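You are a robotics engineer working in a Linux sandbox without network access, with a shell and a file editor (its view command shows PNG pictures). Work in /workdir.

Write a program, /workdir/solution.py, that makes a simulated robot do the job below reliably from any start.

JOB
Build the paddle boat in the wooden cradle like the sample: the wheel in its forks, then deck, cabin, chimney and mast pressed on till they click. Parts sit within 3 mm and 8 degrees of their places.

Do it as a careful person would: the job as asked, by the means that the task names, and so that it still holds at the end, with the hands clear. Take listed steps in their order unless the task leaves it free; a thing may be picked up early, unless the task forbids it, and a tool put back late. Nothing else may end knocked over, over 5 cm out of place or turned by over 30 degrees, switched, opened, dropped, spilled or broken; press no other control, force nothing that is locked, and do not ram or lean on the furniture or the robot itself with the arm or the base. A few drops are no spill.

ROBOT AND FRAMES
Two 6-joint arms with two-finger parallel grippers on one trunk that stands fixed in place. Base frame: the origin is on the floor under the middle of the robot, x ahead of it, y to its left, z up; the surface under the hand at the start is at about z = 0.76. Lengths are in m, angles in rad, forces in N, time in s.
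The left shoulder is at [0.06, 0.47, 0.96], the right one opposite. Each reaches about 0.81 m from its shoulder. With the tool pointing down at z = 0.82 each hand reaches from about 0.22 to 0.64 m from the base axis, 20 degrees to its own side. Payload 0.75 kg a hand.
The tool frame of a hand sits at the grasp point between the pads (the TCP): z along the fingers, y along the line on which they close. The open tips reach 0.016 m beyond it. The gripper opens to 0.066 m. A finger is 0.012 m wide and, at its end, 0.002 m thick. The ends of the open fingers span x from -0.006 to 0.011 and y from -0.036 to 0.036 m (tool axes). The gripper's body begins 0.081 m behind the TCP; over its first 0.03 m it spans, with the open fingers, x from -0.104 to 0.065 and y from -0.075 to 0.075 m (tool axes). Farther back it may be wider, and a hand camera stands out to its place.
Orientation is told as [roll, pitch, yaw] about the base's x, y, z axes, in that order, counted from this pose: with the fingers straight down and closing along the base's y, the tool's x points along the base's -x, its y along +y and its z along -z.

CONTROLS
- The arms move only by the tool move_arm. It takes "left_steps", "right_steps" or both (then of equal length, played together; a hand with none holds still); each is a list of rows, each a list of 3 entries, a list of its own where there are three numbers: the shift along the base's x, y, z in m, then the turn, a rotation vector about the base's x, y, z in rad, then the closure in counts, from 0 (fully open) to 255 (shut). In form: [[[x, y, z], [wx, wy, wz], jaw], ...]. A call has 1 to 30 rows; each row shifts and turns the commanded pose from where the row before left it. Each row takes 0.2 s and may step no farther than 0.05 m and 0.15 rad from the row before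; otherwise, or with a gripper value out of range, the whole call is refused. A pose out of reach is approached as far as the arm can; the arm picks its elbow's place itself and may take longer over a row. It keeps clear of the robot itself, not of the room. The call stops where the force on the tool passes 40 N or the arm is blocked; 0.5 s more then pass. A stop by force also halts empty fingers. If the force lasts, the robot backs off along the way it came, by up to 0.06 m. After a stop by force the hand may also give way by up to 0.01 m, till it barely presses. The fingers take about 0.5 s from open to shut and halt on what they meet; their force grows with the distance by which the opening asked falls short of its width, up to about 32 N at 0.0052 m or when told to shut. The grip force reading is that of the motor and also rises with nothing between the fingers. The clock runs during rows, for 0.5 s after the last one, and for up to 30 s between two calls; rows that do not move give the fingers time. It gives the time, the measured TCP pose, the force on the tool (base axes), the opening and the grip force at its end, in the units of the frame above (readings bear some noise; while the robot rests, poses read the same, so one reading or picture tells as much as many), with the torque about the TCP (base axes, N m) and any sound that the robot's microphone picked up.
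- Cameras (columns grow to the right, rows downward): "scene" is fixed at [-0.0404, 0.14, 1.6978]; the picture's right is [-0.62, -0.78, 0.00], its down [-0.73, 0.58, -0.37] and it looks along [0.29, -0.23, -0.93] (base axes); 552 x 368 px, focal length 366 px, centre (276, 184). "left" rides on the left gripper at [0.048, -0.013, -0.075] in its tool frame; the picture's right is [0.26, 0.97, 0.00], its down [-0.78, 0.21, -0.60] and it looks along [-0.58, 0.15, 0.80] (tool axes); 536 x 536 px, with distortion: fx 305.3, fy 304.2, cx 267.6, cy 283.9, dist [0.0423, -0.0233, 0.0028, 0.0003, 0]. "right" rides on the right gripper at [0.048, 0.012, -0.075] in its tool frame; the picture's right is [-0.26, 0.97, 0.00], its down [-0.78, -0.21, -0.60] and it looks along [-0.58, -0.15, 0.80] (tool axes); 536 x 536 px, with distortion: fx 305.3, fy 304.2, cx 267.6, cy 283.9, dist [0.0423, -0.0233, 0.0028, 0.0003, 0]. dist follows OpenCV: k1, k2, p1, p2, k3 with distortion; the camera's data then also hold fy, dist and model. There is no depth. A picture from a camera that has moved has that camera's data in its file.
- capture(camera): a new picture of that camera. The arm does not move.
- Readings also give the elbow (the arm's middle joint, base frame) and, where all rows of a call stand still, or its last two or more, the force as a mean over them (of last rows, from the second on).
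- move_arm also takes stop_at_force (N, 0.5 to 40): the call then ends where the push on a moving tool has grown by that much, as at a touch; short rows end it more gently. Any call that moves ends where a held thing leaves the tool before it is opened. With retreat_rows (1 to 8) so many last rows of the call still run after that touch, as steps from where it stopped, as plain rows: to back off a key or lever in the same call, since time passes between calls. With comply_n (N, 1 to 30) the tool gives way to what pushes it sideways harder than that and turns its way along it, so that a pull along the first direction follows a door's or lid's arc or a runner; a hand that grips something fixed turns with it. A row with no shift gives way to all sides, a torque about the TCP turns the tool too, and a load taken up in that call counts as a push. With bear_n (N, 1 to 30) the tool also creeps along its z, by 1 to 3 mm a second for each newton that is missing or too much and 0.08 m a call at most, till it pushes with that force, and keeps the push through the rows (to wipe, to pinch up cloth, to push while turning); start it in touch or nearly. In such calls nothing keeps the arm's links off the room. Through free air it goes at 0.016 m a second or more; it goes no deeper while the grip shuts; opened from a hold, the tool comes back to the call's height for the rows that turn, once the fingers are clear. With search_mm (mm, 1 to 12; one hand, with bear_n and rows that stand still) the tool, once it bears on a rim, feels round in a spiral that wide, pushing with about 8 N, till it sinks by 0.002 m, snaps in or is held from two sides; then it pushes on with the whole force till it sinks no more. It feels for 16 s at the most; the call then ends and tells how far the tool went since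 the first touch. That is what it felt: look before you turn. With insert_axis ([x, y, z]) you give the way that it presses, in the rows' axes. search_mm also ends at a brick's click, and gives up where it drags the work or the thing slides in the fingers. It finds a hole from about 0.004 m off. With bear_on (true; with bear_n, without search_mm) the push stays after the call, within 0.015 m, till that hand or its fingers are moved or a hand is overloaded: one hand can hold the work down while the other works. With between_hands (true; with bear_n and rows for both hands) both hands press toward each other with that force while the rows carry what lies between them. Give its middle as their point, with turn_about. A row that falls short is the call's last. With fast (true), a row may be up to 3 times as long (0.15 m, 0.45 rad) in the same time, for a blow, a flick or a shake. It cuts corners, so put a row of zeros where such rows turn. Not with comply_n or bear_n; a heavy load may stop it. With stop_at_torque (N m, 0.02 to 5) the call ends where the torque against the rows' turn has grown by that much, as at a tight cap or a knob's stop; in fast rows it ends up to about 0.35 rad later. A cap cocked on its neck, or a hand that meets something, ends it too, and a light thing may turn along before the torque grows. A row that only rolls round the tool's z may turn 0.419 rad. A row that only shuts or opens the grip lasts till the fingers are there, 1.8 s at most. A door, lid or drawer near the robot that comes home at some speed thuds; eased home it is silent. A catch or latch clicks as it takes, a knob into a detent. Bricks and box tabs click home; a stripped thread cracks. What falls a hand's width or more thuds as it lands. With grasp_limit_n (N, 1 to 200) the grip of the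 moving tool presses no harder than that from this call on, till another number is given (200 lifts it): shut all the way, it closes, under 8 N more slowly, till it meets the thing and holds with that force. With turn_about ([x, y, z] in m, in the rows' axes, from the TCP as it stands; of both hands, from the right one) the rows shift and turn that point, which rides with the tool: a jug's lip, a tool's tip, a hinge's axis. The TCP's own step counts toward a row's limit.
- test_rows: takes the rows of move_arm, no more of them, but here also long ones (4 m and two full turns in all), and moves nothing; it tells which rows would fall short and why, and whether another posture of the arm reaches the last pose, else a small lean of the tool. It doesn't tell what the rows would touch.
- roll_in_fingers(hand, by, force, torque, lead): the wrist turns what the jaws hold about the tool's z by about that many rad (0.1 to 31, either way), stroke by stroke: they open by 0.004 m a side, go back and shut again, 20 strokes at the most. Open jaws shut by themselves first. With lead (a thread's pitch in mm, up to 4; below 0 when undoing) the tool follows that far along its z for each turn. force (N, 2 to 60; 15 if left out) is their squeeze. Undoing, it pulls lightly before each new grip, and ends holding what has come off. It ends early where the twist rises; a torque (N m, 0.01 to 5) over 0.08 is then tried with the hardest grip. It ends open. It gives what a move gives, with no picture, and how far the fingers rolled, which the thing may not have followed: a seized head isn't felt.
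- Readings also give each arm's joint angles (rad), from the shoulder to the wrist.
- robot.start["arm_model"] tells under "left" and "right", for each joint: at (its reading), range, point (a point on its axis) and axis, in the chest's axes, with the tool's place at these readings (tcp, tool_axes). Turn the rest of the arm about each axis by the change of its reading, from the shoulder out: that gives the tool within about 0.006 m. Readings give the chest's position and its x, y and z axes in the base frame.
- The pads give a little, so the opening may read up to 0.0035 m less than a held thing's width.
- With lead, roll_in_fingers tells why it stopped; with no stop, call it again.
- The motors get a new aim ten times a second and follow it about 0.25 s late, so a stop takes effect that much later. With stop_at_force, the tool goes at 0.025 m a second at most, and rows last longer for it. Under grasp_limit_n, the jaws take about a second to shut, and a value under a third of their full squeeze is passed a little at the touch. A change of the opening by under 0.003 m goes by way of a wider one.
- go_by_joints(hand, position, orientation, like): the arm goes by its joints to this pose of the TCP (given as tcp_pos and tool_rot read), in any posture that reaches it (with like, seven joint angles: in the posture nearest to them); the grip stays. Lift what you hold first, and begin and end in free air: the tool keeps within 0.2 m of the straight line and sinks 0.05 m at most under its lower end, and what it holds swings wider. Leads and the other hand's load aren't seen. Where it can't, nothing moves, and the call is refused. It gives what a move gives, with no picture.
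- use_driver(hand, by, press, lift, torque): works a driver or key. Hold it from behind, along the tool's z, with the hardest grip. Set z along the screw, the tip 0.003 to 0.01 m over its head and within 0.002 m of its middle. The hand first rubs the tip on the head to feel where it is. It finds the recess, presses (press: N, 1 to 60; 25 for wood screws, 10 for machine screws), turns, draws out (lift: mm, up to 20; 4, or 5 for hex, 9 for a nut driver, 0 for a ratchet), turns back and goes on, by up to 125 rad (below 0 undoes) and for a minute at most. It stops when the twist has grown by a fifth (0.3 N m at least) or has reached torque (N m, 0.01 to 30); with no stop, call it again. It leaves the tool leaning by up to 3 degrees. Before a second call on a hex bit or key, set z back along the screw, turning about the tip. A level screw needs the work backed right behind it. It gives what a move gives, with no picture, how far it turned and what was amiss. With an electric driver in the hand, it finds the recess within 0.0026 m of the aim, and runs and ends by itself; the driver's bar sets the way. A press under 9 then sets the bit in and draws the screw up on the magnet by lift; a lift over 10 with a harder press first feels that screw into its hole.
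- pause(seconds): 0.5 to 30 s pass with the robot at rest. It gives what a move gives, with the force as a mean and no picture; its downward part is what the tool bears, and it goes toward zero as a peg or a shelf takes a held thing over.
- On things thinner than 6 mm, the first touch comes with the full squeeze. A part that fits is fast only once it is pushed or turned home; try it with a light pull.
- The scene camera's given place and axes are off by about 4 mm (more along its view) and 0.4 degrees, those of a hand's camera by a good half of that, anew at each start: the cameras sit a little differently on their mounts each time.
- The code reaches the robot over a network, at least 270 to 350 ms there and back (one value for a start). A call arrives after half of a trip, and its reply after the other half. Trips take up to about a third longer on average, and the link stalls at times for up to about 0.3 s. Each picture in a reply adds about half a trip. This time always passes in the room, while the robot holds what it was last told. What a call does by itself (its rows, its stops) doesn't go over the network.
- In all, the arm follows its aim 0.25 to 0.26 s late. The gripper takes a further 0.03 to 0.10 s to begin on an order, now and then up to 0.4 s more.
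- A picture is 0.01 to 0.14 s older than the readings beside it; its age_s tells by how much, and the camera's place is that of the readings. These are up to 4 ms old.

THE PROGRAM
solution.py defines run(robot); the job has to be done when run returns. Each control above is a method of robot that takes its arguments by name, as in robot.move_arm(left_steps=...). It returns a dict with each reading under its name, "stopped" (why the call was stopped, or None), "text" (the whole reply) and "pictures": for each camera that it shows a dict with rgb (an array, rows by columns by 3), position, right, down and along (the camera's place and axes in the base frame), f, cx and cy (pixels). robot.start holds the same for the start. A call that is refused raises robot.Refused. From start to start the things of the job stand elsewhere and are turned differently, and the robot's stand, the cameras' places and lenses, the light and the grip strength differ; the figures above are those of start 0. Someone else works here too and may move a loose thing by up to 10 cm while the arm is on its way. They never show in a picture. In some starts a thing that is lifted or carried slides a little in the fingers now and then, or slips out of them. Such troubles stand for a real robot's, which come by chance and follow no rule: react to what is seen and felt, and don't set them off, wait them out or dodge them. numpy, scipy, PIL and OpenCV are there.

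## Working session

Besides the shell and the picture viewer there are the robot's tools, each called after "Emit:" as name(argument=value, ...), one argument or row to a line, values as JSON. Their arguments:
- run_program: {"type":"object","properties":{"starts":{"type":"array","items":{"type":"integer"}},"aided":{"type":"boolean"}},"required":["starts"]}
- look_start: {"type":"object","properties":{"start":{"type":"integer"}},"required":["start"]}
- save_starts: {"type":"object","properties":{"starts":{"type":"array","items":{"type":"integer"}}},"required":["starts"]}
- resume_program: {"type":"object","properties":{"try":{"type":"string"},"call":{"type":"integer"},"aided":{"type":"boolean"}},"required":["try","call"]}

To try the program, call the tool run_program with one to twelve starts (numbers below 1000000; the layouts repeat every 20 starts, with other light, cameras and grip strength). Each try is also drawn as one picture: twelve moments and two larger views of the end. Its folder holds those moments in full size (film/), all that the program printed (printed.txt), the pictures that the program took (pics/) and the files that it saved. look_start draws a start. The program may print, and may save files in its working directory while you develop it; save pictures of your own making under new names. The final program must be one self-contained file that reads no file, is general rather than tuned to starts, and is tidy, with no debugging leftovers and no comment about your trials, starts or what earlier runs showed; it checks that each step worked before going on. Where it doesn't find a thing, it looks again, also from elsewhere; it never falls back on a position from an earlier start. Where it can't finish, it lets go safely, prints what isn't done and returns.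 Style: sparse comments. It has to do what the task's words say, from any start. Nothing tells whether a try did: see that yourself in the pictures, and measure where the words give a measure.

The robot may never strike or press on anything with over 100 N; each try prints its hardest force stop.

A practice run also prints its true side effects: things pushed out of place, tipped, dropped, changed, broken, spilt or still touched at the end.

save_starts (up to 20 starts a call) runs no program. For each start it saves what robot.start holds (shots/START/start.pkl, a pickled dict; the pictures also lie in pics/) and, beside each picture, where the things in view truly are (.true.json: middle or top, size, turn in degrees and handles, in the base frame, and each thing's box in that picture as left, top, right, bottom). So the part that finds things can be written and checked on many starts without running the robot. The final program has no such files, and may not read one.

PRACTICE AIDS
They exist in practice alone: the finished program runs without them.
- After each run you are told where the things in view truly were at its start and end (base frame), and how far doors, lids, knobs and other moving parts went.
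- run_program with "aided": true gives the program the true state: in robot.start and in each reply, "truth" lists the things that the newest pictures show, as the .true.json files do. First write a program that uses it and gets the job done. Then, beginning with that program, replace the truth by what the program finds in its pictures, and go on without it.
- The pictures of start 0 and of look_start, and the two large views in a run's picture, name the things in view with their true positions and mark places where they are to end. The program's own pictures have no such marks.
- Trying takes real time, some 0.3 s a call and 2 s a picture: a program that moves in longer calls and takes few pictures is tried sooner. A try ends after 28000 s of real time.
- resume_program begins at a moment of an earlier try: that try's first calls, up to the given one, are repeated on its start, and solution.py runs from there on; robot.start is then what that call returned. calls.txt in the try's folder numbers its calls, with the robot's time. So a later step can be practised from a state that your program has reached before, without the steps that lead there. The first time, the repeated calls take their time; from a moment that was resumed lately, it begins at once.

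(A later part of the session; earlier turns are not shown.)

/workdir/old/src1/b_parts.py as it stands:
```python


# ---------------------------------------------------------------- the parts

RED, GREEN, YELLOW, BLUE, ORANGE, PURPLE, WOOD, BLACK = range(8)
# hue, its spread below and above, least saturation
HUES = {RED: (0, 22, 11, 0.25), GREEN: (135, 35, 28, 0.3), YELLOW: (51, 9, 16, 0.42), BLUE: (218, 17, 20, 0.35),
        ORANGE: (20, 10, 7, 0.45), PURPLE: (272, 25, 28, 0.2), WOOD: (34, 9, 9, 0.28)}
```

```bash
cd /workdir; cat src/f_plan.py
```

```text
# ---------------------------------------------------------------- which hand holds a part how

BACK, GRAZE = 55.0, 1.7
SPARE = np.array([0.06, 0.06, 0.22, 0.1, 0.07, 0.12])
MOST_TILT = 43 * DEG
HANDOVER_COST, RELAY_COST = 4.0, 4.5


class Way:
    """An arm's grip on a part that is at T, to take it from there or to leave it there."""

    def __init__(self, arm, grip, T, twin, cost, final=False):
        self.arm, self.grip, self.pose, self.twin = arm, grip, T, twin
        self.cost, self.final = cost, final
        self.hand = T @ twin @ grip.pose
        self.opening = None


class Plan:
    """A pick and an end; between them a meeting of the hands, if the end is the other arm's."""

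    def __init__(self, cost, pick, end, meeting=None):
        self.cost, self.pick, self.end, self.meeting = cost, pick, end, meeting


class Planner:
    def __init__(self, world, part):
        self.world, self.part = world, part
        self.meetings = {}
        self.fittings = self.ways(world.home(part), [g for g in part.grips if g.fits], True)

    @staticmethod
    def effort(arm, H, spare=SPARE):
        """The strain of having the hand at H and backing away from there; None if it is out of reach."""
        angles = [arm.solve(T) for T in (H, H @ shift(z=-BACK), shift(z=40) @ H)]
        if any(q is None or not arm.allows(q, spare) for q in angles):
            return None
        return (arm.strain(angles[0]) + arm.strain(angles[1])) / 2

    def ways(self, T, grips, final=False, holder=None):
        out = []
        for twin, grip in itertools.product(self.part.twins, grips):
            H = T @ twin @ grip.pose
            tilt = np.arccos(np.clip(-H[2, 2], -1, 1))
            if tilt > MOST_TILT or abs(H[2, 1]) > 0.3:
                continue
            for arm in [holder] if holder else self.world.arms:
                effort = self.effort(arm, H, 0.03 if holder else SPARE)
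                if effort is not None:
                    cost = grip.cost + effort + (tilt / DEG / (22 if final else 30)) ** 2 + (H[2, 1] / 0.12) ** 2
                    out.append(Way(arm, grip, T, twin, cost, final))
        return sorted(out, key=lambda way: way.cost)

    def has_room(self, way):
        """Chooses the opening for a way and adds the cost of a tight spot."""
        if way.opening is None:
            way.opening, best = 0, 99.0
            grip = way.grip
            narrow = min(round(grip.width + 11), 66)
            openings = [(narrow, 0)] if way.final else [(round(grip.opening), 0), (narrow, 0.5), (narrow - 4, 1.5)]
            but = [self.part] + [t for t in self.world.parts if way.final and self.world.on_cradle(t)]
            low = shift(z=GRAZE) @ way.hand
            for opening, cost in openings:
                hand = hand_shape(opening)
                if cost >= best or apply(low, hand.corners)[:, 2].min() < TABLE or self.world.room(hand, low, but) <= 0:
                    continue
                room = min(self.world.room(hand, shift(z=4) @ low @ shift(z=-d), but) for d in (0, 12, 30, BACK))
                cost += 3 * max(0, 1 - room / 5.5) ** 2
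                if room > 0.8 and cost < best:
                    way.opening, best = opening, cost
            way.cost += best
        return way.opening > 0

    def meeting(self, giver, taker):
        """Where and how two hands can both hold the part: the cost, its pose and the twin for the taker."""
        key = (giver.arm, giver.grip, taker.grip)
        if key not in self.meetings:
            twins = self.part.twins[::max(len(self.part.twins) // 8, 1)]
            found = (self.meeting_place(giver, taker, twin) for twin in twins)
            self.meetings[key] = min((m for m in found if m), key=lambda m: m[0], default=None)
        return self.meetings[key]

    def meeting_place(self, giver, taker, twin):
        A, B = giver.grip.pose, twin @ taker.grip.pose
        first, second = hand_shape(round(giver.grip.width + 14)), hand_shape(round(taker.grip.opening))
        apart = min(distance(first, A, second, B @ shift(z=-d)) for d in (0, 15, 35))
        if angle_between(A[:3, 2], B[:3, 2]) < 75 * DEG or apart < 5:
            return None
        across = unit(A[:3, 2] - B[:3, 2]) * -giver.arm.sign
        up = -unit(A[:3, 2] + B[:3, 2] + 0.01 * A[:3, 0])
        up = unit(up - across * (up @ across))
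        level, middle, found = np.array([cross(across, up), across, up]), (A[:3, 3] + B[:3, 3]) / 2, []
        for yaw, roll, pitch in itertools.product((0, -30, 30), (0, -20, 20), range(-150, 181, 30)):
            R = rot_z(yaw * DEG) @ rot_x(roll * DEG) @ rot_y(pitch * DEG) @ level
            if max(R[2] @ A[:3, 2], R[2] @ B[:3, 2]) > 0.1:
                continue
            for x, height in itertools.product((0, 70), (95, 130, 170)):
                T = pose(R, (self.world.cradle.pose[0, 3] + x, 0, TABLE + height) - R @ middle)
                efforts = [self.effort(giver.arm, T @ A), self.effort(taker.arm, T @ B)]
                if None not in efforts:
                    found.append((sum(efforts) + height / 100 + 2 * max(0, 1 - apart / 12), T))
        for cost, T in sorted(found, key=lambda t: t[0]):
            shapes = [(first, T @ A), (second, T @ B), (second, T @ B @ shift(z=-BACK)), (self.part.shape, T)]
            if all(self.world.room(s, S, [self.part]) > 25 and apply(S, s.corners)[:, 2].min() > TABLE + 55
                   for s, S in shapes):
                return cost, T, twin
        return None

    def best(self, picks, ends, limit=40.0, handover=True):
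        """The cheapest plan from one of the picks to one of the ends."""
        best = None
        for pick in picks:
            for end in ends:
                if end.arm is pick.arm and end.grip is pick.grip and pick.cost + end.cost < limit:
                    if self.has_room(pick) and self.has_room(end) and pick.cost + end.cost < limit:
                        best = Plan(pick.cost + end.cost, pick, end)
                        limit = best.cost
        if handover and picks and ends and picks[0].cost + ends[0].cost + HANDOVER_COST < limit:
            givers, takers = self.shortlist(picks), self.shortlist(ends)
            pairs = [(a.cost + b.cost + HANDOVER_COST, a, b) for a in givers for b in takers if a.arm is not b.arm]
            for cost, pick, end in sorted(pairs, key=lambda t: t[0])[:60]:
                meeting = self.meeting(pick, end) if cost + 2 < limit else None
                if meeting and cost + meeting[0] < limit:
                    best = Plan(cost + meeting[0], pick, end, meeting[1:])
                    limit = best.cost
        return best

    def shortlist(self, ways):
        """For each arm, the best few ways with different grips that have room."""
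        out = {}
        for way in ways:
            key = (way.arm, way.grip)
            if key not in out and sum(arm is way.arm for arm, _ in out) < 8 and self.has_room(way):
                out[key] = way
        return list(out.values())

    def spots(self, avoid):
        """Poses in which the part can be laid on the bare table, the handiest first."""
        world, part, out = self.world, self.part, []
        rests = part.rests[:2 if part is world.mast else 1]
        for x, y, spare in world.bare_spots(part):
            turns = (0,) if part.round and part is not world.wheel else range(0, 360, 30)
            for R, degrees in itertools.product(rests, turns):
                T = part.resting(rot_z(degrees * DEG) @ R, x, y, TABLE)
                if avoid is None or not world.alike(part, T, avoid, 30, 25):
                    reach = max(norm(np.array([x, y]) - arm.shoulder[:2]) for arm in world.arms)
                    out.append((reach / 60 + 3 * max(0, 1 - spare / 40), T))
        out = [t for t in sorted(out, key=lambda t: t[0]) if world.is_bare(part, t[1])]
        return [T for _, T in out[:60]]

    def relay(self, picks, limit, avoid):
        """The cheapest plan that lays the part down where it can then be taken and fitted."""
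        best, found = None, []
        grips = list({way.grip for way in self.shortlist(picks)})
        for T in self.spots(avoid):
            onward = self.best(self.ways(T, self.part.grips), self.fittings, limit - RELAY_COST)
            if onward:
                found.append((onward.cost + RELAY_COST, T))
                plan = self.best(picks, self.ways(T, grips), limit - found[-1][0], handover=False)
                if plan:
                    best, limit = plan, plan.cost + found[-1][0]
        for cost, T in sorted(found, key=lambda t: t[0])[:0 if best else 4]:
            plan = self.best(picks, self.ways(T, self.part.grips), limit - cost)
            if plan:
                best, limit = plan, plan.cost + cost
        return best

    @staticmethod
    def grip_as_held(arm):
        S = inv(arm.grip)
        return Grip(S[:3, 3], S[:3, 1], S[:3, 2], arm.width, min(arm.width + 14, 66), False)

    def way_as_held(self, arm, poses, final=False):
        """The best way to leave the held part at one of these poses as it sits in the fingers, or None."""
        grip = self.grip_as_held(arm)
        ways = sorted((way for T in poses for way in self.ways(T, [grip], final, arm)), key=lambda way: way.cost)
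        return min(itertools.islice(filter(self.has_room, ways), 12), key=lambda way: way.cost, default=None)

    def way_down(self, arm):
        """How to leave the held part on the table: as it lies best, or else as it hangs."""
        world, part = self.world, self.part
        way = self.way_as_held(arm, self.spots(None))
        hanging = DOWNWARD @ arm.grip[:3, :3]
        level = TABLE + max(2.5 - apply(arm.grip, part.shape.corners)[:, 2].max(), 0)
        for x, y, _ in sorted(world.bare_spots(part), key=lambda s: norm(s[:2] - arm.hand()[:2, 3]) - 4 * min(s[2], 40)):
            poses = [part.resting(rot_z(a * DEG) @ hanging, x, y, level) for a in range(0, 360, 30)]
            way = way or self.way_as_held(arm, [T for T in poses if world.is_bare(part, T)])
            if way:
                return way
        raise Trouble(f"there is no room to put the {part.name} down")

    def plan(self, aside=False):
        """How to fit the part, or to bring it nearer to that; with aside, how to lay it out of the way."""
        picks = self.ways(self.part.pose, self.part.grips)
        plan = None if aside else self.best(picks, self.fittings)
        if plan is None or plan.cost > RELAY_COST + 2 + 6 * (plan.meeting is not None):
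            plan = self.relay(picks, plan.cost if plan else 40.0, self.part.pose) or plan
        if plan is None:
            raise Trouble(f"neither hand can get at the {self.part.name}")
        return plan
```

```bash
cd /workdir; cat src/g_job.py
```

```text
# ---------------------------------------------------------------- the job

# How far above its place a part begins to go in, and how finely it is aimed (mm, tilt and turn in degrees).
ENTRY = {"hull": 8.0, "wheel": 10.0, "deck": 6.0, "cabin": 4.6, "chimney": 5.5, "mast": 5.5}
FINENESS = {"hull": (1.0, 1.5, 0.8), "wheel": (0.6, 2.0, 1.5), "deck": (0.6, 1.2, 0.6), "cabin": (0.5, 1.8, 1.5),
            "chimney": (0.4, 2.0, 6.0), "mast": (0.35, 1.8, 2.5)}
# Where shut fingertips press a part home, in its own frame.
TOPS = {"deck": [(-10, 0, 0), (33, 0, 0), (38, 0, 0), (42, 16, 0), (42, -16, 0), (64, 0, 0), (-24, 19, 0), (-24, -19, 0)],
        "cabin": [(0, 0, 29.5)], "chimney": [(0, 0, 38.3)], "mast": [(0, 0, 60.4)]}
FORCES = (4, 8, 12, 17, 23, 30)
MOST_TROUBLES = 4


def fineness(mm, tilt, turn):
    return firmness((mm, mm, 0.1), (tilt, tilt, turn))


class Job:
    def __init__(self, robot):
        self.link = Link(robot)
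        self.arms = [Arm(self.link, side) for side in ("left", "right")]
        self.world = World(self.link, self.arms)
        self.surveyed, self.unheard = False, 0

    # -------- finding things

    def sweep(self, points):
        """Pictures from above these points of the table."""
        world, views = self.world, []
        for arm in self.arms:
            for point in points:
                if world.nearest_arm(np.r_[point, TABLE]) is arm:
                    views += world.views_of(arm, np.r_[point, TABLE], 310, 1)
        return views

    def survey(self):
        world, pictures = self.world, self.link.robot.start["pictures"]
        first = [arm.view(pictures[arm.side]) for arm in self.arms]
        for arm, view in zip(self.arms, first):
            arm.fit_mount([view])
        scene = world.scene()
        for thing in world.things[:3]:
            world.locate_roughly(thing, [scene])
        views = self.sweep([(350, 300), (350, 80), (350, -280), (350, -80)])
        for arm, view in zip(self.arms, first):
            arm.fit_mount([view] + [v for v in views if v.arm is arm])
        for thing in world.things[:3]:
            if thing.pose is None:
                world.locate_roughly(thing, [v.arm.place_view(v) for v in views])
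        if world.cradle.pose is None:
            raise Trouble("the cradle is nowhere to be seen")
        for arm in self.arms[::-1]:
            close = world.views_of(arm, world.cradle.middle(), 200, 5, spread=True)
            if not world.calibrate(arm, close):
                raise Trouble("the cradle cannot be measured")
            views += close[:2]
        views = [world.place_scene(scene)] + [v.arm.place_view(v) for v in views]
        for thing in (world.sample, world.rack):
            world.locate_roughly(thing, views[:1])
        for thing in world.parts:
            world.locate_roughly(thing, views)
        world.note_table(views[:5])
        self.surveyed = True

    def inspect(self, part):
        """Looks closely at where the part is thought to be. Tells whether it is there."""
        world, middle = self.world, part.middle()
        views = world.views_of(world.nearest_arm(middle), middle, 135 + 0.8 * part.shape.radius, 2, [part])
        if not views or not world.identify(part, views):
            return False
        for other in world.placed([part]):
            if other.stay is None and not other.in_place and other is not world.sample:
                if distance(other.shape, other.pose, part.shape, part.pose) < 30:
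                    world.identify(other, [v.arm.place_view(v) for v in views], 30)
        return True

    def find(self, part):
        world = self.world
        if part.pose is not None and self.inspect(part):
            return
        grid = list(itertools.product((280, 480), range(-330, 450, 150)))
        for look in (lambda: [world.scene()], lambda: self.sweep(grid)):
            dbg("  seeking", part.name)
            part.pose, part.stay = None, None
            for T in world.likely_poses(part, look())[:3]:
                part.pose = T
                if self.inspect(part):
                    return
        part.pose = None
        raise Trouble(f"the {part.name} is nowhere to be seen")

    def confirm(self, arm, part):
        """The pose of a part that the hand is coming to."""
        before = part.pose
        T = self.world.refit(part, arm.view())
        if T is None or not self.world.alike(part, T, before, 5, 10):
            part.stay = None
            raise Trouble(f"the {part.name} is not where it was")
        return T

    def check_grip(self, arm):
        view, before = arm.view(), arm.grip
        if not self.world.measure_grip(arm, view):
            raise Trouble(f"the {arm.held.name} is not in the fingers as it was")
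        dbg(*(("  grip changed", mmdeg(gap(arm.grip, before))) if not self.world.alike(arm.held, arm.grip, before, 1, 2) else ()))
        return view

    def base(self, view):
        """The pose of the boat, or of the empty cradle, as the view shows it; None if too little of it is seen."""
        world = self.world
        T = world.refit(world.cradle, view)
        return world.refit(world.boat, view) if world.boat else T

    # -------- taking and leaving

    def close_on(self, arm, part, T, held, width):
        """Grips a part that is at T; held is the hand's planned pose in the part's frame."""
        arm.set_jaw(0)
        if abs(arm.width - width) > 3.5 + 0.05 * width:
            raise Trouble(f"the fingers missed the {part.name}")
        grip = inv(arm.hand()) @ T
        arm.held = part
        arm.grip = arm.taken = shift(y=-(grip @ held)[1, 3]) @ grip

    def pick(self, part, way):
        world, arm, firm = self.world, way.arm, fineness(0.9, 2.0, 2.0)
        world.park(world.other(arm))
        world.travel(arm, way.hand @ shift(z=-BACK), way.opening)
        held = inv(part.pose) @ way.hand
        H = self.confirm(arm, part) @ held
        arm.line(H @ shift(z=-28))
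        T = self.confirm(arm, part)
        H = T @ held
        arm.line(shift(z=9) @ H)
        arm.poise(H, ORIGIN, firm, 9)
        poised, slack = arm.q, 0.9 if part in (world.deck, world.mast) else 1.6
        for attempt in range(4):
            arm.creep(arm.trim(H, ORIGIN, firm, [1])[0], [1], poised)
            if abs(gap(arm.hand(), H)[2]) < slack + 0.2 * attempt or arm.borne > 8:
                break
        dbg("  at grip", attempt, mmdeg(gap(arm.hand(), H)))
        self.close_on(arm, part, T, held, way.grip.width)
        part.pose, part.stay, part.clicked = None, None, False
        arm.line(shift(z=35) @ arm.hand())
        self.check_grip(arm)

    def let_go(self, arm, opening):
        part, T = arm.held, arm.hand() @ arm.grip
        part.pose, arm.held = T, None
        width = arm.width
        arm.set_jaw(opening, relax=True)
        if arm.width < opening - 2.5:
            dbg("  fingers blocked at", arm.width)
            arm.set_jaw((arm.width + width) / 2 + 0.3)
        arm.back_off(BACK)

    def goal(self, arm, T, way):
        """The hand's pose that puts the part at T as it now sits in the fingers."""
        H = T @ way.twin @ inv(arm.grip)
        if arm.held.round:
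            axis = T[:3, 2]
            spin = rot(axis * (rotvec(way.hand[:3, :3] @ H[:3, :3].T) @ axis))
            H = pose(spin, T[:3, 3] - spin @ T[:3, 3]) @ H
        return H

    def lay_down(self, arm, way, measure=True):
        firm = fineness(3, 1.0, 4)
        self.world.travel(arm, shift(z=25) @ self.goal(arm, way.pose, way))
        if measure:
            self.check_grip(arm)
        H = self.goal(arm, way.pose, way)
        arm.line(shift(z=9) @ H)
        arm.poise(H, ORIGIN, firm, 9)
        arm.lower([arm.trim(shift(z=z) @ H, ORIGIN, firm, [1])[0] for z in (5, 2, 0, -1.5)])
        self.let_go(arm, way.opening)

    def hand_over(self, giver, way, planned):
        world, part, taker = self.world, giver.held, way.arm
        planner = Planner(world, part)
        meeting = planner.meeting(Way(giver, planner.grip_as_held(giver), np.eye(4), np.eye(4), 0), way)
        T, twin = meeting[1:] if meeting else planned
        held = twin @ way.grip.pose
        world.travel(giver, T @ inv(giver.grip))
        own_view = self.check_grip(giver)
        T = giver.hand() @ giver.grip
        world.travel(taker, T @ held @ shift(z=-BACK), way.grip.opening)
        for back in (24, 0):
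            others = [(hand_shape(round(giver.width)), giver.hand())]
            view = taker.view()
            fit = world.seek_held(view, part, giver.hand(), T, firmness(2.5, (1.5, 4, 1.5)), others)
            dbg("  other hand sees", mmdeg(gap(fit.pose, T)), fit.share, fit.count)
            if fit.share < 0.5 or fit.count < 14:
                raise Trouble(f"the {part.name} is not seen in the other hand")
            T = fit.pose
            depth = world.fit_held(own_view, part, giver.hand(own_view.q), T, firmness(2.5, 1), ())
            if depth.share > 0.6:
                ray = unit(part.middle(T) - view.pose[:3, 3])
                T = shift(*(ray * (ray @ (part.middle(depth.pose) - part.middle(T))))) @ T
            dbg("  depth", depth.share, np.round((T - fit.pose)[:3, 3], 1))
            taker.line(T @ held @ shift(z=-back), 8)
        dbg("  taker at", mmdeg(gap(taker.hand(), T @ held)))
        self.close_on(taker, part, T, held, way.grip.width)
        giver.held = None
        giver.set_jaw(giver.width + 14)
        giver.back_off(BACK)
        world.park(giver)
        self.check_grip(taker)

    # -------- fitting

    def look_past(self, arm, H):
        """Measures the boat from beside the place, where a long part in the hand does not hide it."""
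        world, sides = self.world, []
        for side in (62, -62):
            poses = (shift(*(z * UP + side * world.cradle.pose[:3, 1])) @ H for z in (40, 55, 70, 90))
            sides += itertools.islice((B for B in poses if arm.solve(B) is not None
                                       and world.gaps(arm, B, arm.width)[0] > 13), 1)
        for B in sorted(sides, key=lambda B: arm.strain(arm.solve(B)) + B[2, 3] / 30):
            world.travel(arm, B)
            if self.base(self.check_grip(arm)) is not None:
                return
        if sides:
            raise Trouble("the place for the part is not as it was")

    def line_up(self, arm, way):
        """Brings the held part to rest over its place. Gives the hand's pose at home and the point that goes in."""
        world, part = self.world, arm.held
        entry, firm = ENTRY[part.name], fineness(*FINENESS[part.name])
        long = part in (world.hull, world.deck)
        if long:
            self.look_past(arm, self.goal(arm, world.home(part), way))
        world.travel(arm, shift(z=entry + 16) @ self.goal(arm, world.home(part), way))
        for look in range(5):
            base = self.base(self.check_grip(arm))
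            if base is None and not long:
                raise Trouble("the boat is not where it was")
            H = self.goal(arm, world.home(part) if base is None else base @ part.home, way)
            point = apply(arm.grip, (0, 0, -entry * (part in (world.chimney, world.mast))))
            miss = arm.trim(shift(z=entry) @ H, point, firm, [1])[1]
            dbg("  look", miss)
            if look and miss < 1.3 + 0.1 * look:
                break
            arm.poise(shift(z=entry) @ H, point, firm, 8)
        return H, point

    def insert(self, arm, H, point):
        """Lowers the held part into its place and presses it till it clicks. Tells whether it went in."""
        world, part, link = self.world, arm.held, self.link
        entry, firm = ENTRY[part.name], fineness(*FINENESS[part.name])
        pegged = part in (world.cabin, world.chimney, world.mast)
        snaps, pops, felt = link.snaps, link.pops, False
        path = [arm.trim(shift(z=entry + z) @ H, point, firm, [1])[0] for z in (4, 1, -1.5)]
        arm.lower(path + [arm.trim(shift(z=z) @ H, point, firm, [1, 3, 4, 5])[0] for z in np.linspace(entry - 3, -1, 3)])
        touch = arm.q
        for force in FORCES:
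            high = (apply(arm.hand(), point) - apply(H, point))[2]
            dbg("  down", np.round(apply(arm.hand(), point) - apply(H, point), 1), link.reading[arm.side + "_force"], force)
            part.clicked = link.snaps > snaps
            if part.clicked or link.pops > pops or (part.name not in TOPS and high < 2):
                return True
            if pegged and force > 4 and high > entry - 2.5 and not felt:
                arm.feel(8, 3)
                touch, felt = arm.q, True
            elif force > 17 or (force > 8 and (high > entry - 2 or not pegged)):
                break
            else:
                arm.push(touch, point, force)
        if world.boat:
            world.grow_boat(world.boat.pose)
        base = self.base(self.check_grip(arm))
        home = world.home(part) if base is None else base @ part.home
        dbg("  seen", mmdeg(gap(arm.hand() @ arm.grip, home)))
        return world.alike(part, arm.hand() @ arm.grip, home, entry - 1.5, 8)

    def fit_on(self, arm):
        world, part = self.world, arm.held
        for _ in range(5):
            way = Planner(world, part).way_as_held(arm, [world.home(part)], True)
            if way is None:
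                raise Trouble(f"the {part.name} cannot be fitted as it sits in the fingers")
            if self.insert(arm, *self.line_up(arm, way)):
                self.let_go(arm, way.opening)
                return self.check_fit(arm, part)
            arm.line(shift(z=20) @ arm.hand(), 6)
        raise Trouble(f"the {part.name} does not go in")

    def check_fit(self, arm, part):
        """Looks whether the part that was just let go sits in its place."""
        world, start = self.world, part.pose
        if world.boat:
            world.grow_boat(world.boat.pose)
        views = [arm.view()] + world.views_of(arm, part.middle(), 150 + part.shape.radius / 2, 1, world.parts,
                                              before=[arm.hand()])
        starts = [start @ pose(rot_z(a * DEG)) for a in ((0, 12, -12, 25, -25, 40, -40) if part is world.mast else (0,))]
        fit = max((Fit(views, part.shape, T, firmness(2, 4), (8, 5, 3, 2), world.in_front(part)) for T in starts),
                  key=lambda f: f.merit)
        part.pose = fit.pose
        if fit.share > 0.55:
            world.begin_stay(part, fit.pose)
        for view in views:
            self.base(arm.place_view(view))
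        fit = Fit([arm.place_view(v) for v in views], part.shape, fit.pose, firmness(2, 3), (4, 3, 2), world.in_front(part))
        dbg(" ", part.name, "sits", mmdeg(gap(inv(world.home(part)) @ fit.pose, np.eye(4))), fit.share, "snaps", self.link.snaps, "pops", self.link.pops)
        part.pose, part.stay = fit.pose, None
        if fit.share < 0.55 or not self.take_as_fitted(part):
            raise Trouble(f"the {part.name} does not sit in its place")

    def take_as_fitted(self, part):
        """Makes a part one with the boat if it is seen in its place; it may still want a press."""
        world, home = self.world, self.world.home(part)
        lowered = shift(z=-np.clip((part.pose - home)[2, 3], 0, 2.5 * (part.name in TOPS))) @ part.pose
        part.in_place = world.alike(part, lowered, home, *((5, 60) if part.clicked else (2.8, 7)))
        if part.in_place:
            world.grow_boat(part.pose if part is world.hull else world.boat.pose)
        return part.in_place

    def thumb(self, part, most=30):
        """Presses on a part that is in its place with shut fingertips, till it clicks."""
        world = self.world
        firm = fineness(0.6 if part is world.mast else 1.2, 2.5, 5)
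        ways = []
        for top, turn, lean in itertools.product(TOPS[part.name], range(0, 360, 30), (0, 12, -12, 25, -25)):
            S = pose(attitude(turn * DEG, lean * DEG), top)
            room = min(world.room(hand_shape(0), shift(z=z) @ part.pose @ S, [part, world.hull]) for z in (0, 20))
            for arm in self.arms if room > 3 else ():
                effort = Planner.effort(arm, part.pose @ S)
                if effort is not None:
                    ways.append((effort + (lean / 15) ** 2 + 9 * max(0, 1 - room / 8) + abs(top[0] - 8) / 20, arm, S))
        if not ways:
            return print(f"neither hand can press on the {part.name}")
        _, arm, S = min(ways, key=lambda way: way[0])
        world.park(world.other(arm))
        world.travel(arm, shift(z=30) @ part.pose @ S, 0)
        self.base(arm.view())
        H, snaps = part.pose @ S, self.link.snaps
        arm.poise(H, ORIGIN, firm, 10)
        arm.lower([arm.trim(shift(z=z) @ H, ORIGIN, firm, [1])[0] for z in (6, 3, 1, -1)])
        touch = arm.q
        for force in FORCES:
            dbg("  thumb", part.name, np.round(gap(arm.hand(), H)[:3], 1), self.link.reading[arm.side + "_force"], force)
            if self.link.snaps == snaps and force <= most:
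                arm.push(touch, ORIGIN, force)
        part.clicked |= self.link.snaps > snaps
        arm.line(shift(z=35) @ arm.hand(), 8)
        world.grow_boat(world.boat.pose)

    def latch(self):
        """Presses on the fitted parts till as many clicks hold as there are parts that click."""
        world, link = self.world, self.link
        parts = [p for p in world.parts if p.in_place and p.name in TOPS]
        for _ in range(3):
            pops = link.pops
            for part in sorted(parts, key=lambda p: p.clicked):
                if link.snaps + self.unheard - link.pops < len(parts):
                    self.thumb(part)
            if link.pops == pops:
                break
        self.unheard = len(parts) - link.snaps + link.pops

    # -------- the whole

    def carry_out(self, part, plan):
        dbg(part.name, plan.pick.arm.side, plan.end.arm.side, plan.end.final, round(plan.cost, 1))
        self.pick(part, plan.pick)
        if plan.meeting:
            self.hand_over(plan.pick.arm, plan.end, plan.meeting)
        if plan.end.final:
            self.fit_on(plan.end.arm)
        else:
            self.lay_down(plan.end.arm, plan.end)

    def step(self):
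        """Does the next thing that is to be done. Tells whether there was one."""
        world = self.world
        if not self.surveyed:
            self.survey()
        self.latch()
        loose = [part for part in world.parts if not part.in_place]
        for part in loose[1:]:
            if part.pose is not None and distance(part.shape, part.pose, BERTH, world.cradle.pose) < 15:
                if part.stay is None:
                    self.find(part)
                if world.on_cradle(part):
                    self.carry_out(part, Planner(world, part).plan(aside=True))
                    return True
        if loose:
            self.find(loose[0])
            if not self.take_as_fitted(loose[0]):
                self.carry_out(loose[0], Planner(world, loose[0]).plan())
        else:
            self.thumb(world.deck, 17)
            self.latch()
        return bool(loose)

    def free_hands(self):
        """After a trouble: puts down what is still held, and lifts the hands clear."""
        world = self.world
        for arm in self.arms:
            part = arm.held
            if part and arm.width < 2:
                part.pose, arm.held = shift(z=TABLE + 15 - part.middle(arm.hand() @ arm.grip)[2]) @ arm.hand() @ arm.grip, None
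            if not arm.held and arm.jaw == 255:
                arm.set_jaw(arm.width + 14)
            if min(world.gaps(arm, arm.hand(), arm.width)) < 25:
                arm.back_off(40)
        for arm in self.arms:
            if arm.held:
                world.park(world.other(arm))
                self.lay_down(arm, Planner(world, arm.held).way_down(arm), measure=False)

    def build(self):
        troubles, tidy = 0, True
        for _ in range(80):
            try:
                if not tidy:
                    self.free_hands()
                tidy = True
                if troubles > MOST_TROUBLES or not self.step():
                    for arm in self.arms:
                        self.world.park(arm)
                    break
            except Trouble as why:
                print(why)
                troubles, tidy = troubles + 1, False
                if troubles > MOST_TROUBLES + 3:
                    break
        missing = [part.name for part in self.world.parts if not part.in_place]
        print("Not fitted: " + ", ".join(missing) if missing else "The boat is built.")


def run(robot):
    Job(robot).build()
```

```bash
cd /workdir; cat dev/log.py; cat dev/mk.sh; cat dev/st.py; cat dev/ed.py
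```

```text
# ---- dev logging
import pickle as _pickle, time as _time, traceback as _tb
np.set_printoptions(precision=2, suppress=True, linewidth=200)
LOG = []
import io as _io
_DBG = _io.StringIO()
NOTES = []
def note(kind, **k):
    NOTES.append(dict(kind=kind, at=len(LOG), **k))
def dbg(*a):
    a = [x for x in a if x is not None]
    if a: print(f'[{len(LOG)}/{sum(l[0] == "capture" for l in LOG)}]', *[round(float(x), 2) if isinstance(x, (float, np.floating)) else x for x in a], file=_DBG, flush=True)
def mmdeg(g): return np.round(g / [1, 1, 1, DEG, DEG, DEG], 1)
def dbg2(*a): pass
class Recorder:
    def __init__(self, robot):
        self._r, self.start, self.Refused = robot, robot.start, robot.Refused
    def __getattr__(self, name):
        def f(**k):
            try:
                r = getattr(self._r, name)(**k)
            except self.Refused as e:
                LOG.append((name, k, str(e))); raise
            LOG.append((name, k, {**r, 'pictures': {c: {a: b for a, b in p.items() if a != 'rgb'} for c, p in (r.get('pictures') or {}).items()}}))
            return r
        return f
_send = Arm.send
def _logged_send(self, aims, **o):
    q0, a0 = self.q, self.aim
    out = _send(self, aims, **o)
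    note('send', side=self.side, q0=q0, aim0=a0, aims=aims, q=self.q, held=self.held and self.held.name, options=o)
    return out
Arm.send = _logged_send
_run = run
def run(robot):
    t = _time.time()
    try:
        rec = Recorder(robot); _run(rec)
    except BaseException:
        _tb.print_exc(file=__import__('sys').stdout)
    finally:
        if type(robot).__name__ != 'Replay':
            _pickle.dump(dict(start=rec.start, first=robot.start, log=LOG, notes=NOTES), open('log.pkl', 'wb'))
        open('dbg.txt', 'w').write(_DBG.getvalue())
        print('calls', len(LOG), 'pictures', sum(l[0] == 'capture' for l in LOG), 'real', round(_time.time() - t), 'cpu', round(_time.process_time()))
_JOB = []
_ji = Job.__init__
def _job_init(self, robot):
    _ji(self, robot); _JOB.append(self)
Job.__init__ = _job_init
def _npic(): return sum(l[0] == 'capture' for l in LOG)
def _snapshot():
    W = _JOB[-1].world
    return dict(things={t.name: (t.pose, t.stay is not None, t.in_place) for t in W.things}, boat=W.boat and W.boat.pose,
                boat_parts=W.boat and W.boat.colours, table=W.table, feet=W.feet, snaps=W.link.snaps, pops=W.link.pops, unheard=_JOB[-1].unheard, clicked={t.name: t.clicked for t in W.things}, surveyed=_JOB[-1].surveyed,
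                stays=[(st.pose, st.anchor, st.firm, [(a.side, q, se, w) for a, q, se, w in st.sights], next((t.name for t in W.things + [W.boat] if t and t.stay is st), None)) for st in W.stays],
                arms={a.side: dict(offsets=a.offsets, tool=a.tool, mount=a.mount, grip=a.grip, taken=a.taken, held=a.held and a.held.name, aim=a.aim, jaw=a.jaw) for a in W.arms})
_pic = Link.picture
def _logged_picture(self, camera):
    note('state', n=_npic(), **_snapshot())
    p = _pic(self, camera); p['n'] = _npic() - 1
    return p
Link.picture = _logged_picture
_vi = View.__init__
def _view_init(self, p):
    _vi(self, p); self.n = p.get('n', -1)
View.__init__ = _view_init
_fi = Fit.__init__
def _name(shape):
    W = _JOB[-1].world
    return next((t.name for t in W.things + [W.boat] if t and t.shape is shape), None)
def _fit_init(self, views, shape, T, firm, reaches=(8, 5, 3, 2), others=()):
    _fi(self, views, shape, T, firm, reaches, others)
    note('fit', caller=__import__('sys')._getframe(1).f_code.co_name, name=_name(shape), views=[(v.n, v.pose) for v in views], start=T, firm=firm,
         reaches=reaches, others=[(_name(s), S) for s, S in others], pose=self.pose, share=self.share, count=self.count, inner=self.inner,
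         boat_parts=_JOB[-1].world.boat and _JOB[-1].world.boat.colours)
Fit.__init__ = _fit_init
_tr = Trouble.__init__
def _trouble_init(self, *a):
    _tr(self, *a)
    dbg('!!', *a)
    if _JOB: note('trouble', why=a, n=_npic(), stack=_tb.format_stack(limit=6), **_snapshot())
Trouble.__init__ = _trouble_init
_step = Job.step
def _logged_step(self):
    note('step', n=_npic(), **_snapshot())
    return _step(self)
Job.step = _logged_step
def revive(job, s):
    W = job.world; W.table = s['table']; W.feet = s['feet']; W.link.snaps = s.get('snaps', s.get('latched')); W.link.pops = s.get('pops', 0); job.unheard = s.get('unheard', 0); job.surveyed = s['surveyed']
    for t in W.things: t.pose, _, t.in_place = s['things'][t.name]; t.clicked = s.get('clicked', {}).get(t.name, t.in_place)
    if s['boat'] is not None: W.grow_boat(s['boat'])
    W.stays = []
    for P, A, firm, sights, name in s['stays']:
        st = Stay(A, firm); st.pose = P; st.sights = [(W.arms[a == 'right'], q, se, w) for a, q, se, w in sights]; W.stays.append(st)
        for t in W.things + [W.boat]:
            if t and t.name == name: t.stay = st
    for a in W.arms:
        for k, v in s['arms'][a.side].items(): setattr(a, k, v)
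        a.held = next((p for p in W.parts if p.name == a.held), None)
def resume_from(run_name, at, then=None):
    def _run2(robot):
        L = _pickle.load(open('/workdir/runs/' + run_name + '/log.pkl', 'rb'))
        now, robot.start = robot.start, L['start']
        job = Job(robot); job.link.reading = now
        revive(job, next(x for x in L['notes'] if x['kind'] in ('step', 'state') and x['at'] == at))
        (then or Job.build)(job)
    globals()['_run'] = _run2
cd /workdir; cat src/*.py dev/log.py > solution.py; python -c "import solution"
"""python st.py RUN "range(a,b)" size cols [full]: draws the fits that the run itself made"""
from k import *
def restore(L,n=None,state=None):
    s=state or next(x for x in L['notes'] if x['kind']=='state' and x['n']==n)
    job=Job(Still(L)); W=job.world; W.table=s['table']
    job.link.reading=next((r for name,_,r in L['log'][:s['at']][::-1] if name!='capture' and not isinstance(r,str)),L['start'])
    for t in W.things:
        t.pose,stay,t.in_place=s['things'][t.name]
        if stay: t.stay=Stay(t.pose,firmness(.5,.3)); W.stays.append(t.stay)
    if s['boat'] is not None: W.grow_boat(s['boat'])
    for a in W.arms:
        for k_,v in s['arms'][a.side].items(): setattr(a,k_,v)
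        a.held=next((p for p in W.parts if p.name==a.held),None)
    return job
def view_of(L,n,job=None):
    job=job or restore(L,n); i,c,p,r=shots(L)[n]
    if c=='scene': v=View(p)
    else:
        old=job.link.reading; job.link.reading=r; v=job.arms[c=='right'].view(p); job.link.reading=old
    v.n=n; return v
PARTS=make_parts(); _B={}
SH={p.name:p.shape for p in PARTS}; SH.update(cradle=cradle_shape(),rack=rack_shape(),sample=sample_shape(PARTS))
def shape_of(name,f):
    if name!='boat': return SH.get(name)
    key=tuple(f['boat_parts'])
    if key not in _B: _B[key]=joined([(p.shape,p.home) for p in PARTS if p.colours[0] in key])
    return _B[key]
def others_of(f): return [(shape_of(n,f),S) for n,S in f['others'] if n]
def fits(L,**k): return [f for f in L['notes'] if f['kind']=='fit' and f['name'] and all(f[a]==b for a,b in k.items())]
def show(L,pics,size=300,cols=5,full=False,only=None):
    ims=[]
    for n in pics:
        if n>=len(shots(L)): break
        last={}; v=view_of(L,n)
        for f in fits(L):
            for m,P in f['views']:
                if m==n and (only is None or f['name'] in only):
                    o=last.get(f['name'])
                    if not o or f['caller']!=o[0]['caller'] or f['share']>=o[0]['share']: last[f['name']]=(f,P)
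        lines=[]
        for f,P in last.values():
            v.pose=P; lines.append(Fit.outline(v,shape_of(f['name'],f),f['pose'],others_of(f)).match(2.5))
        ims.append(draw_lines(v,lines,size,text=f'{n} '+' '.join(f"{k_[:3]} {f['share']:.2f}/{f['count']}" for k_,(f,_) in last.items()),box=(0,0,v.width,v.height) if full or not last else None))
    save(ims,cols)
if __name__=='__main__':
    a=sys.argv; show(load(a[1]),eval('list('+a[2]+')'),int(a[3]),int(a[4]),'full' in a,[x for x in a[5:] if x!='full'] or None)
def edit(path,*pairs):
    path='/workdir/src/'+path; s=open(path).read()
    for a,b in pairs:
        assert s.count(a)==1,(path,a,s.count(a))
        s=s.replace(a,b)
    open(path,'w').write(s)
def between(path,a,b,new):
    path='/workdir/src/'+path; s=open(path).read(); i=s.index(a); j=s.index(b,i) if b else len(s)
    open(path,'w').write(s[:i]+new+s[j:])
```

```bash
cd /workdir; sh dev/mk.sh; sed -n 58,72p src/b_parts.py
```

```text
                  prism(plug, -3.8, 0, BLUE),
                  loft(at_height(inset(plug, 1.5), -5.8), at_height(plug, -3.8), BLUE)], windows, 1.5)


def chimney_shape():
    return Shape([cylinder(8.75, 0, 30.3, ORANGE), cylinder(9.3, 30.3, 38.3, BLACK),
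                  cylinder(3.4, -5.5, 0, ORANGE)], step=1.2)


def mast_shape():
    flag = [(0, 36.6), (-26.2, 47.6), (0, 58.6)]
    return Shape([cylinder(3.2, 2.7, 60.4, PURPLE), cylinder(5.5, 0, 2.7, PURPLE), cylinder(2.6, -5.5, 0, PURPLE),
                  loft([(x, -0.8, z) for x, z in flag], [(x, 0.8, z) for x, z in flag], PURPLE)], step=1.2)
```

Emit:
run_program(
  starts=[1,3,4,5,6,9],
)

```text
start 1: the program ran to its end; ended at 797 s after 378 calls; force stops 0; side effects: none; picture: runs/031_start1/film.png
truly, at the start (base frame, m): red hull middle [0.393, 0.327, 0.774], turned -9.0 degrees; green paddle wheel middle [0.471, 0.204, 0.779], turned -105.0 degrees; yellow deck middle [0.415, -0.221, 0.766], turned 169.0 degrees; blue cabin middle [0.471, -0.088, 0.778], turned -14.0 degrees; orange chimney middle [0.582, -0.024, 0.782], turned -106.0 degrees; purple mast middle [0.438, 0.009, 0.774], turned -126.0 degrees; glued sample boat middle [0.552, 0.126, 0.817], turned -90.0 degrees; marker pen middle [0.605, 0.15, 0.769], turned -78.0 degrees; kitchen scale tare button middle [0.569, -0.205, 0.779], slid to -0.0 (shut 0.0, open 0.002); olive towel middle [0.745, 0.249, 0.781]
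truly, at the end (base frame, m): red hull middle [0.424, 0.064, 0.784], turned -90.0 degrees; green paddle wheel middle [0.425, 0.128, 0.791], turned -90.0 degrees; yellow deck middle [0.424, 0.064, 0.798], turned -90.0 degrees; blue cabin middle [0.424, 0.054, 0.816], turned 90.0 degrees; orange chimney middle [0.425, 0.09, 0.82], turned -149.0 degrees; purple mast middle [0.424, 0.026, 0.831], turned 94.0 degrees; kitchen scale tare button middle [0.569, -0.205, 0.779], slid to -0.0 (shut 0.0, open 0.002); glued sample boat middle [0.552, 0.126, 0.817], turned -90.0 degrees
truly, parts that move: kitchen scale tare button slides from 0 (shut) to 2 (open) mm: -0 at the start, -0 to -0 on the way, -0 at the end; sealer timer turns from -120 (shut) to 120 (open) degrees: -51.4 at the start, -51.4 to -51.4 on the way, -51.4 at the end; sealer arm turns from -20 (shut) to 0 (open) degrees: -20 at the start, -20 to -20 on the way, -20 at the end
the chimney cannot be fitted as it sits in the fingers
The boat is built.
calls 378 pictures 103 real 701 cpu 88

start 3: the program ran to its end; ended at 204 s after 62 calls; force stops 0; side effects: none; picture: runs/031_start3/film.png
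truly, at the start (base frame, m): red hull middle [0.369, 0.31, 0.774], turned 168.0 degrees; green paddle wheel middle [0.32, 0.146, 0.779], turned -71.0 degrees; yellow deck middle [0.285, -0.199, 0.766], turned -90.0 degrees; blue cabin middle [0.399, -0.274, 0.778], turned 35.0 degrees; orange chimney middle [0.369, 0.055, 0.792], turned -83.0 degrees; purple mast middle [0.428, -0.016, 0.77], turned 0.0 degrees; glued sample boat middle [0.502, 0.076, 0.817], turned -90.0 degrees; marker pen middle [0.555, 0.1, 0.769], turned -78.0 degrees; kitchen scale tare button middle [0.519, -0.255, 0.779], slid to -0.0 (shut 0.0, open 0.002); olive towel middle [0.695, 0.199, 0.781]
truly, at the end (base frame, m): red hull middle [0.369, 0.31, 0.774], turned 168.0 degrees; green paddle wheel middle [0.32, 0.146, 0.779], turned -71.0 degrees; yellow deck middle [0.285, -0.199, 0.766], turned -90.0 degrees; blue cabin middle [0.399, -0.274, 0.778], turned 35.0 degrees; orange chimney middle [0.436, 0.184, 0.782], turned 0.0 degrees; purple mast middle [0.428, -0.016, 0.77], turned 0.0 degrees; kitchen scale tare button middle [0.519, -0.255, 0.779], slid to -0.0 (shut 0.0, open 0.002); kitchen scale middle [0.605, -0.2, 0.769], turned -90.0 degrees; glued sample boat middle [0.502, 0.076, 0.817], turned -90.0 degrees
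truly, parts that move: kitchen scale tare button slides from 0 (shut) to 2 (open) mm: -0 at the start, -0 to -0 on the way, -0 at the end; sealer timer turns from -120 (shut) to 120 (open) degrees: -51.4 at the start, -51.4 to -51.4 on the way, -51.4 at the end; tool cupboard door turns from 0 (shut) to 108 (open) degrees: 0 at the start, 0 to 0 on the way, 0 at the end; top stock drawer slides from 0 (shut) to 475 (open) mm: 0 at the start, 0 to 0 on the way, 0 at the end
neither hand can get at the mast
neither hand can get at the mast
neither hand can get at the mast
neither hand can get at the mast
neither hand can get at the mast
Not fitted: hull, wheel, deck, cabin, chimney, mast
calls 62 pictures 23 real 244 cpu 86

start 4: the program ran to its end; ended at 651 s after 304 calls; force stops 0; side effects: none; picture: runs/031_start4/film.png
truly, at the start (base frame, m): red hull middle [0.337, 0.387, 0.774], turned -60.0 degrees; green paddle wheel middle [0.423, 0.248, 0.779], turned -90.0 degrees; yellow deck middle [0.372, -0.047, 0.766], turned 23.0 degrees; blue cabin middle [0.478, 0.054, 0.778], turned 74.0 degrees; orange chimney middle [0.309, -0.148, 0.782], turned -84.0 degrees; purple mast middle [0.376, 0.074, 0.774], turned -41.0 degrees; kitchen scale tare button middle [0.519, -0.155, 0.779], slid to -0.0 (shut 0.0, open 0.002); kitchen scale middle [0.605, -0.1, 0.769], turned -90.0 degrees; glued sample boat middle [0.502, 0.176, 0.817], turned -90.0 degrees; marker pen middle [0.555, 0.2, 0.769], turned -78.0 degrees; sealer timer middle [0.727, -0.016, 0.79], turned to -51.4 degrees (shut -120.0, open 120.0)
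truly, at the end (base frame, m): red hull middle [0.375, 0.114, 0.784], turned -91.0 degrees; green paddle wheel middle [0.377, 0.177, 0.791], turned -91.0 degrees; yellow deck middle [0.375, 0.114, 0.798], turned -90.0 degrees; blue cabin middle [0.375, 0.104, 0.816], turned 90.0 degrees; orange chimney middle [0.375, 0.14, 0.82], turned -118.0 degrees; purple mast middle [0.375, 0.076, 0.831], turned 86.0 degrees; glued sample boat middle [0.502, 0.176, 0.817], turned -90.0 degrees; kitchen scale tare button middle [0.519, -0.155, 0.779], slid to -0.0 (shut 0.0, open 0.002); marker pen middle [0.555, 0.2, 0.769], turned -78.0 degrees
truly, parts that move: kitchen scale tare button slides from 0 (shut) to 2 (open) mm: -0 at the start, -0 to -0 on the way, -0 at the end; sealer timer turns from -120 (shut) to 120 (open) degrees: -51.4 at the start, -51.4 to -51.4 on the way, -51.4 at the end; sealer arm turns from -20 (shut) to 0 (open) degrees: -20 at the start, -20 to -20 on the way, -20 at the end
The boat is built.
calls 304 pictures 94 real 585 cpu 72

start 5: the program ran to its end; ended at 826 s after 392 calls; force stops 0; side effects: none; picture: runs/031_start5/film.png
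truly, at the start (base frame, m): red hull middle [0.43, 0.239, 0.774], turned -51.0 degrees; green paddle wheel middle [0.38, 0.11, 0.779], turned -90.0 degrees; yellow deck middle [0.252, -0.272, 0.766], turned -95.0 degrees; blue cabin middle [0.377, -0.337, 0.778], turned 45.0 degrees; orange chimney middle [0.254, 0.033, 0.782], turned 158.0 degrees; purple mast middle [0.359, -0.1, 0.772], turned 36.0 degrees; glued sample boat middle [0.452, 0.026, 0.817], turned -90.0 degrees; marker pen middle [0.505, 0.05, 0.769], turned -78.0 degrees; olive towel middle [0.645, 0.149, 0.781]; kitchen scale tare button middle [0.469, -0.305, 0.779], slid to -0.0 (shut 0.0, open 0.002)
truly, at the end (base frame, m): red hull middle [0.325, -0.036, 0.784], turned -91.0 degrees; green paddle wheel middle [0.325, 0.028, 0.791], turned -91.0 degrees; yellow deck middle [0.325, -0.036, 0.798], turned -91.0 degrees; blue cabin middle [0.325, -0.046, 0.816], turned 89.0 degrees; orange chimney middle [0.325, -0.01, 0.82], turned 132.0 degrees; purple mast middle [0.324, -0.074, 0.831], turned 89.0 degrees; kitchen scale tare button middle [0.469, -0.305, 0.779], slid to -0.0 (shut 0.0, open 0.002); kitchen scale middle [0.555, -0.25, 0.769], turned -90.0 degrees
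truly, parts that move: kitchen scale tare button slides from 0 (shut) to 2 (open) mm: -0 at the start, -0 to -0 on the way, -0 at the end; sealer timer turns from -120 (shut) to 120 (open) degrees: -51.4 at the start, -51.4 to -51.4 on the way, -51.4 at the end; sealer arm turns from -20 (shut) to 0 (open) degrees: -20 at the start, -20 to -20 on the way, -20 at the end
the hull cannot be fitted as it sits in the fingers
the deck is not where it was
the boat is not where it was
The boat is built.
calls 392 pictures 117 real 789 cpu 103

start 6: the program ran to its end; ended at 868 s after 390 calls; force stops 0; side effects: none; picture: runs/031_start6/film.png
truly, at the start (base frame, m): red hull middle [0.355, 0.258, 0.774], turned 20.0 degrees; green paddle wheel middle [0.409, 0.104, 0.779], turned -128.0 degrees; yellow deck middle [0.307, -0.251, 0.766], turned -101.0 degrees; blue cabin middle [0.526, -0.115, 0.778], turned -55.0 degrees; orange chimney middle [0.462, -0.193, 0.782], turned 91.0 degrees; purple mast middle [0.405, -0.159, 0.768], turned -19.0 degrees; glued sample boat middle [0.502, 0.026, 0.817], turned -90.0 degrees; marker pen middle [0.555, 0.05, 0.769], turned -78.0 degrees; kitchen scale tare button middle [0.519, -0.305, 0.779], slid to -0.0 (shut 0.0, open 0.002); olive towel middle [0.695, 0.15, 0.781]
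truly, at the end (base frame, m): red hull middle [0.375, -0.036, 0.784], turned -91.0 degrees; green paddle wheel middle [0.374, 0.027, 0.791], turned -91.0 degrees; yellow deck middle [0.375, -0.036, 0.798], turned -90.0 degrees; blue cabin middle [0.375, -0.046, 0.816], turned -91.0 degrees; orange chimney middle [0.375, -0.01, 0.82], turned 159.0 degrees; purple mast middle [0.374, -0.074, 0.831], turned 90.0 degrees; kitchen scale tare button middle [0.519, -0.305, 0.779], slid to -0.0 (shut 0.0, open 0.002); kitchen scale middle [0.605, -0.25, 0.769], turned -90.0 degrees
truly, parts that move: kitchen scale tare button slides from 0 (shut) to 2 (open) mm: -0 at the start, -0 to -0 on the way, -0 at the end; sealer timer turns from -120 (shut) to 120 (open) degrees: -51.4 at the start, -51.4 to -51.4 on the way, -51.4 at the end; sealer arm turns from -20 (shut) to 0 (open) degrees: -20 at the start, -20 to -20 on the way, -20 at the end
the deck is not where it was
the mast does not sit in its place
neither hand can get at the mast
the arm was stopped: stopped in row 4 (left hand): the held thing left the tool; the commanded pose is now the measured one
The boat is built.
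calls 390 pictures 118 real 784 cpu 106

start 9: the program ran to its end; ended at 644 s after 301 calls; force stops 0; side effects: none; picture: runs/031_start9/film.png
truly, at the start (base frame, m): red hull middle [0.374, 0.258, 0.774], turned 154.0 degrees; green paddle wheel middle [0.353, 0.109, 0.779], turned -86.0 degrees; yellow deck middle [0.265, -0.251, 0.766], turned -90.0 degrees; blue cabin middle [0.391, -0.205, 0.778], turned 46.0 degrees; orange chimney middle [0.342, -0.154, 0.769], turned -140.0 degrees; purple mast middle [0.322, -0.081, 0.774], turned 162.0 degrees; kitchen scale tare button middle [0.469, -0.305, 0.779], slid to -0.0 (shut 0.0, open 0.002); glued sample boat middle [0.452, 0.026, 0.817], turned -90.0 degrees; kitchen scale middle [0.555, -0.25, 0.769], turned -90.0 degrees; marker pen middle [0.505, 0.05, 0.769], turned -78.0 degrees; sealer timer middle [0.677, -0.167, 0.79], turned to -51.4 degrees (shut -120.0, open 120.0); olive towel middle [0.645, 0.149, 0.781]; sealer arm middle [0.829, -0.18, 0.898], turned to -20.0 degrees (shut -20.0, open 0.0)
truly, at the end (base frame, m): red hull middle [0.325, -0.036, 0.784], turned -90.0 degrees; green paddle wheel middle [0.325, 0.027, 0.791], turned -90.0 degrees; yellow deck middle [0.325, -0.036, 0.798], turned -90.0 degrees; blue cabin middle [0.325, -0.047, 0.816], turned 90.0 degrees; orange chimney middle [0.325, -0.011, 0.82], turned 73.0 degrees; purple mast middle [0.325, -0.075, 0.831], turned 90.0 degrees; kitchen scale tare button middle [0.469, -0.305, 0.779], slid to -0.0 (shut 0.0, open 0.002); kitchen scale middle [0.555, -0.25, 0.769], turned -90.0 degrees
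truly, parts that move: kitchen scale tare button slides from 0 (shut) to 2 (open) mm: -0 at the start, -0 to -0 on the way, -0 at the end; sealer timer turns from -120 (shut) to 120 (open) degrees: -51.4 at the start, -51.4 to -51.4 on the way, -51.4 at the end; sealer arm turns from -20 (shut) to 0 (open) degrees: -20 at the start, -20 to -20 on the way, -20 at the end
the cabin is not in the fingers as it was
The boat is built.
calls 301 pictures 94 real 610 cpu 86
```

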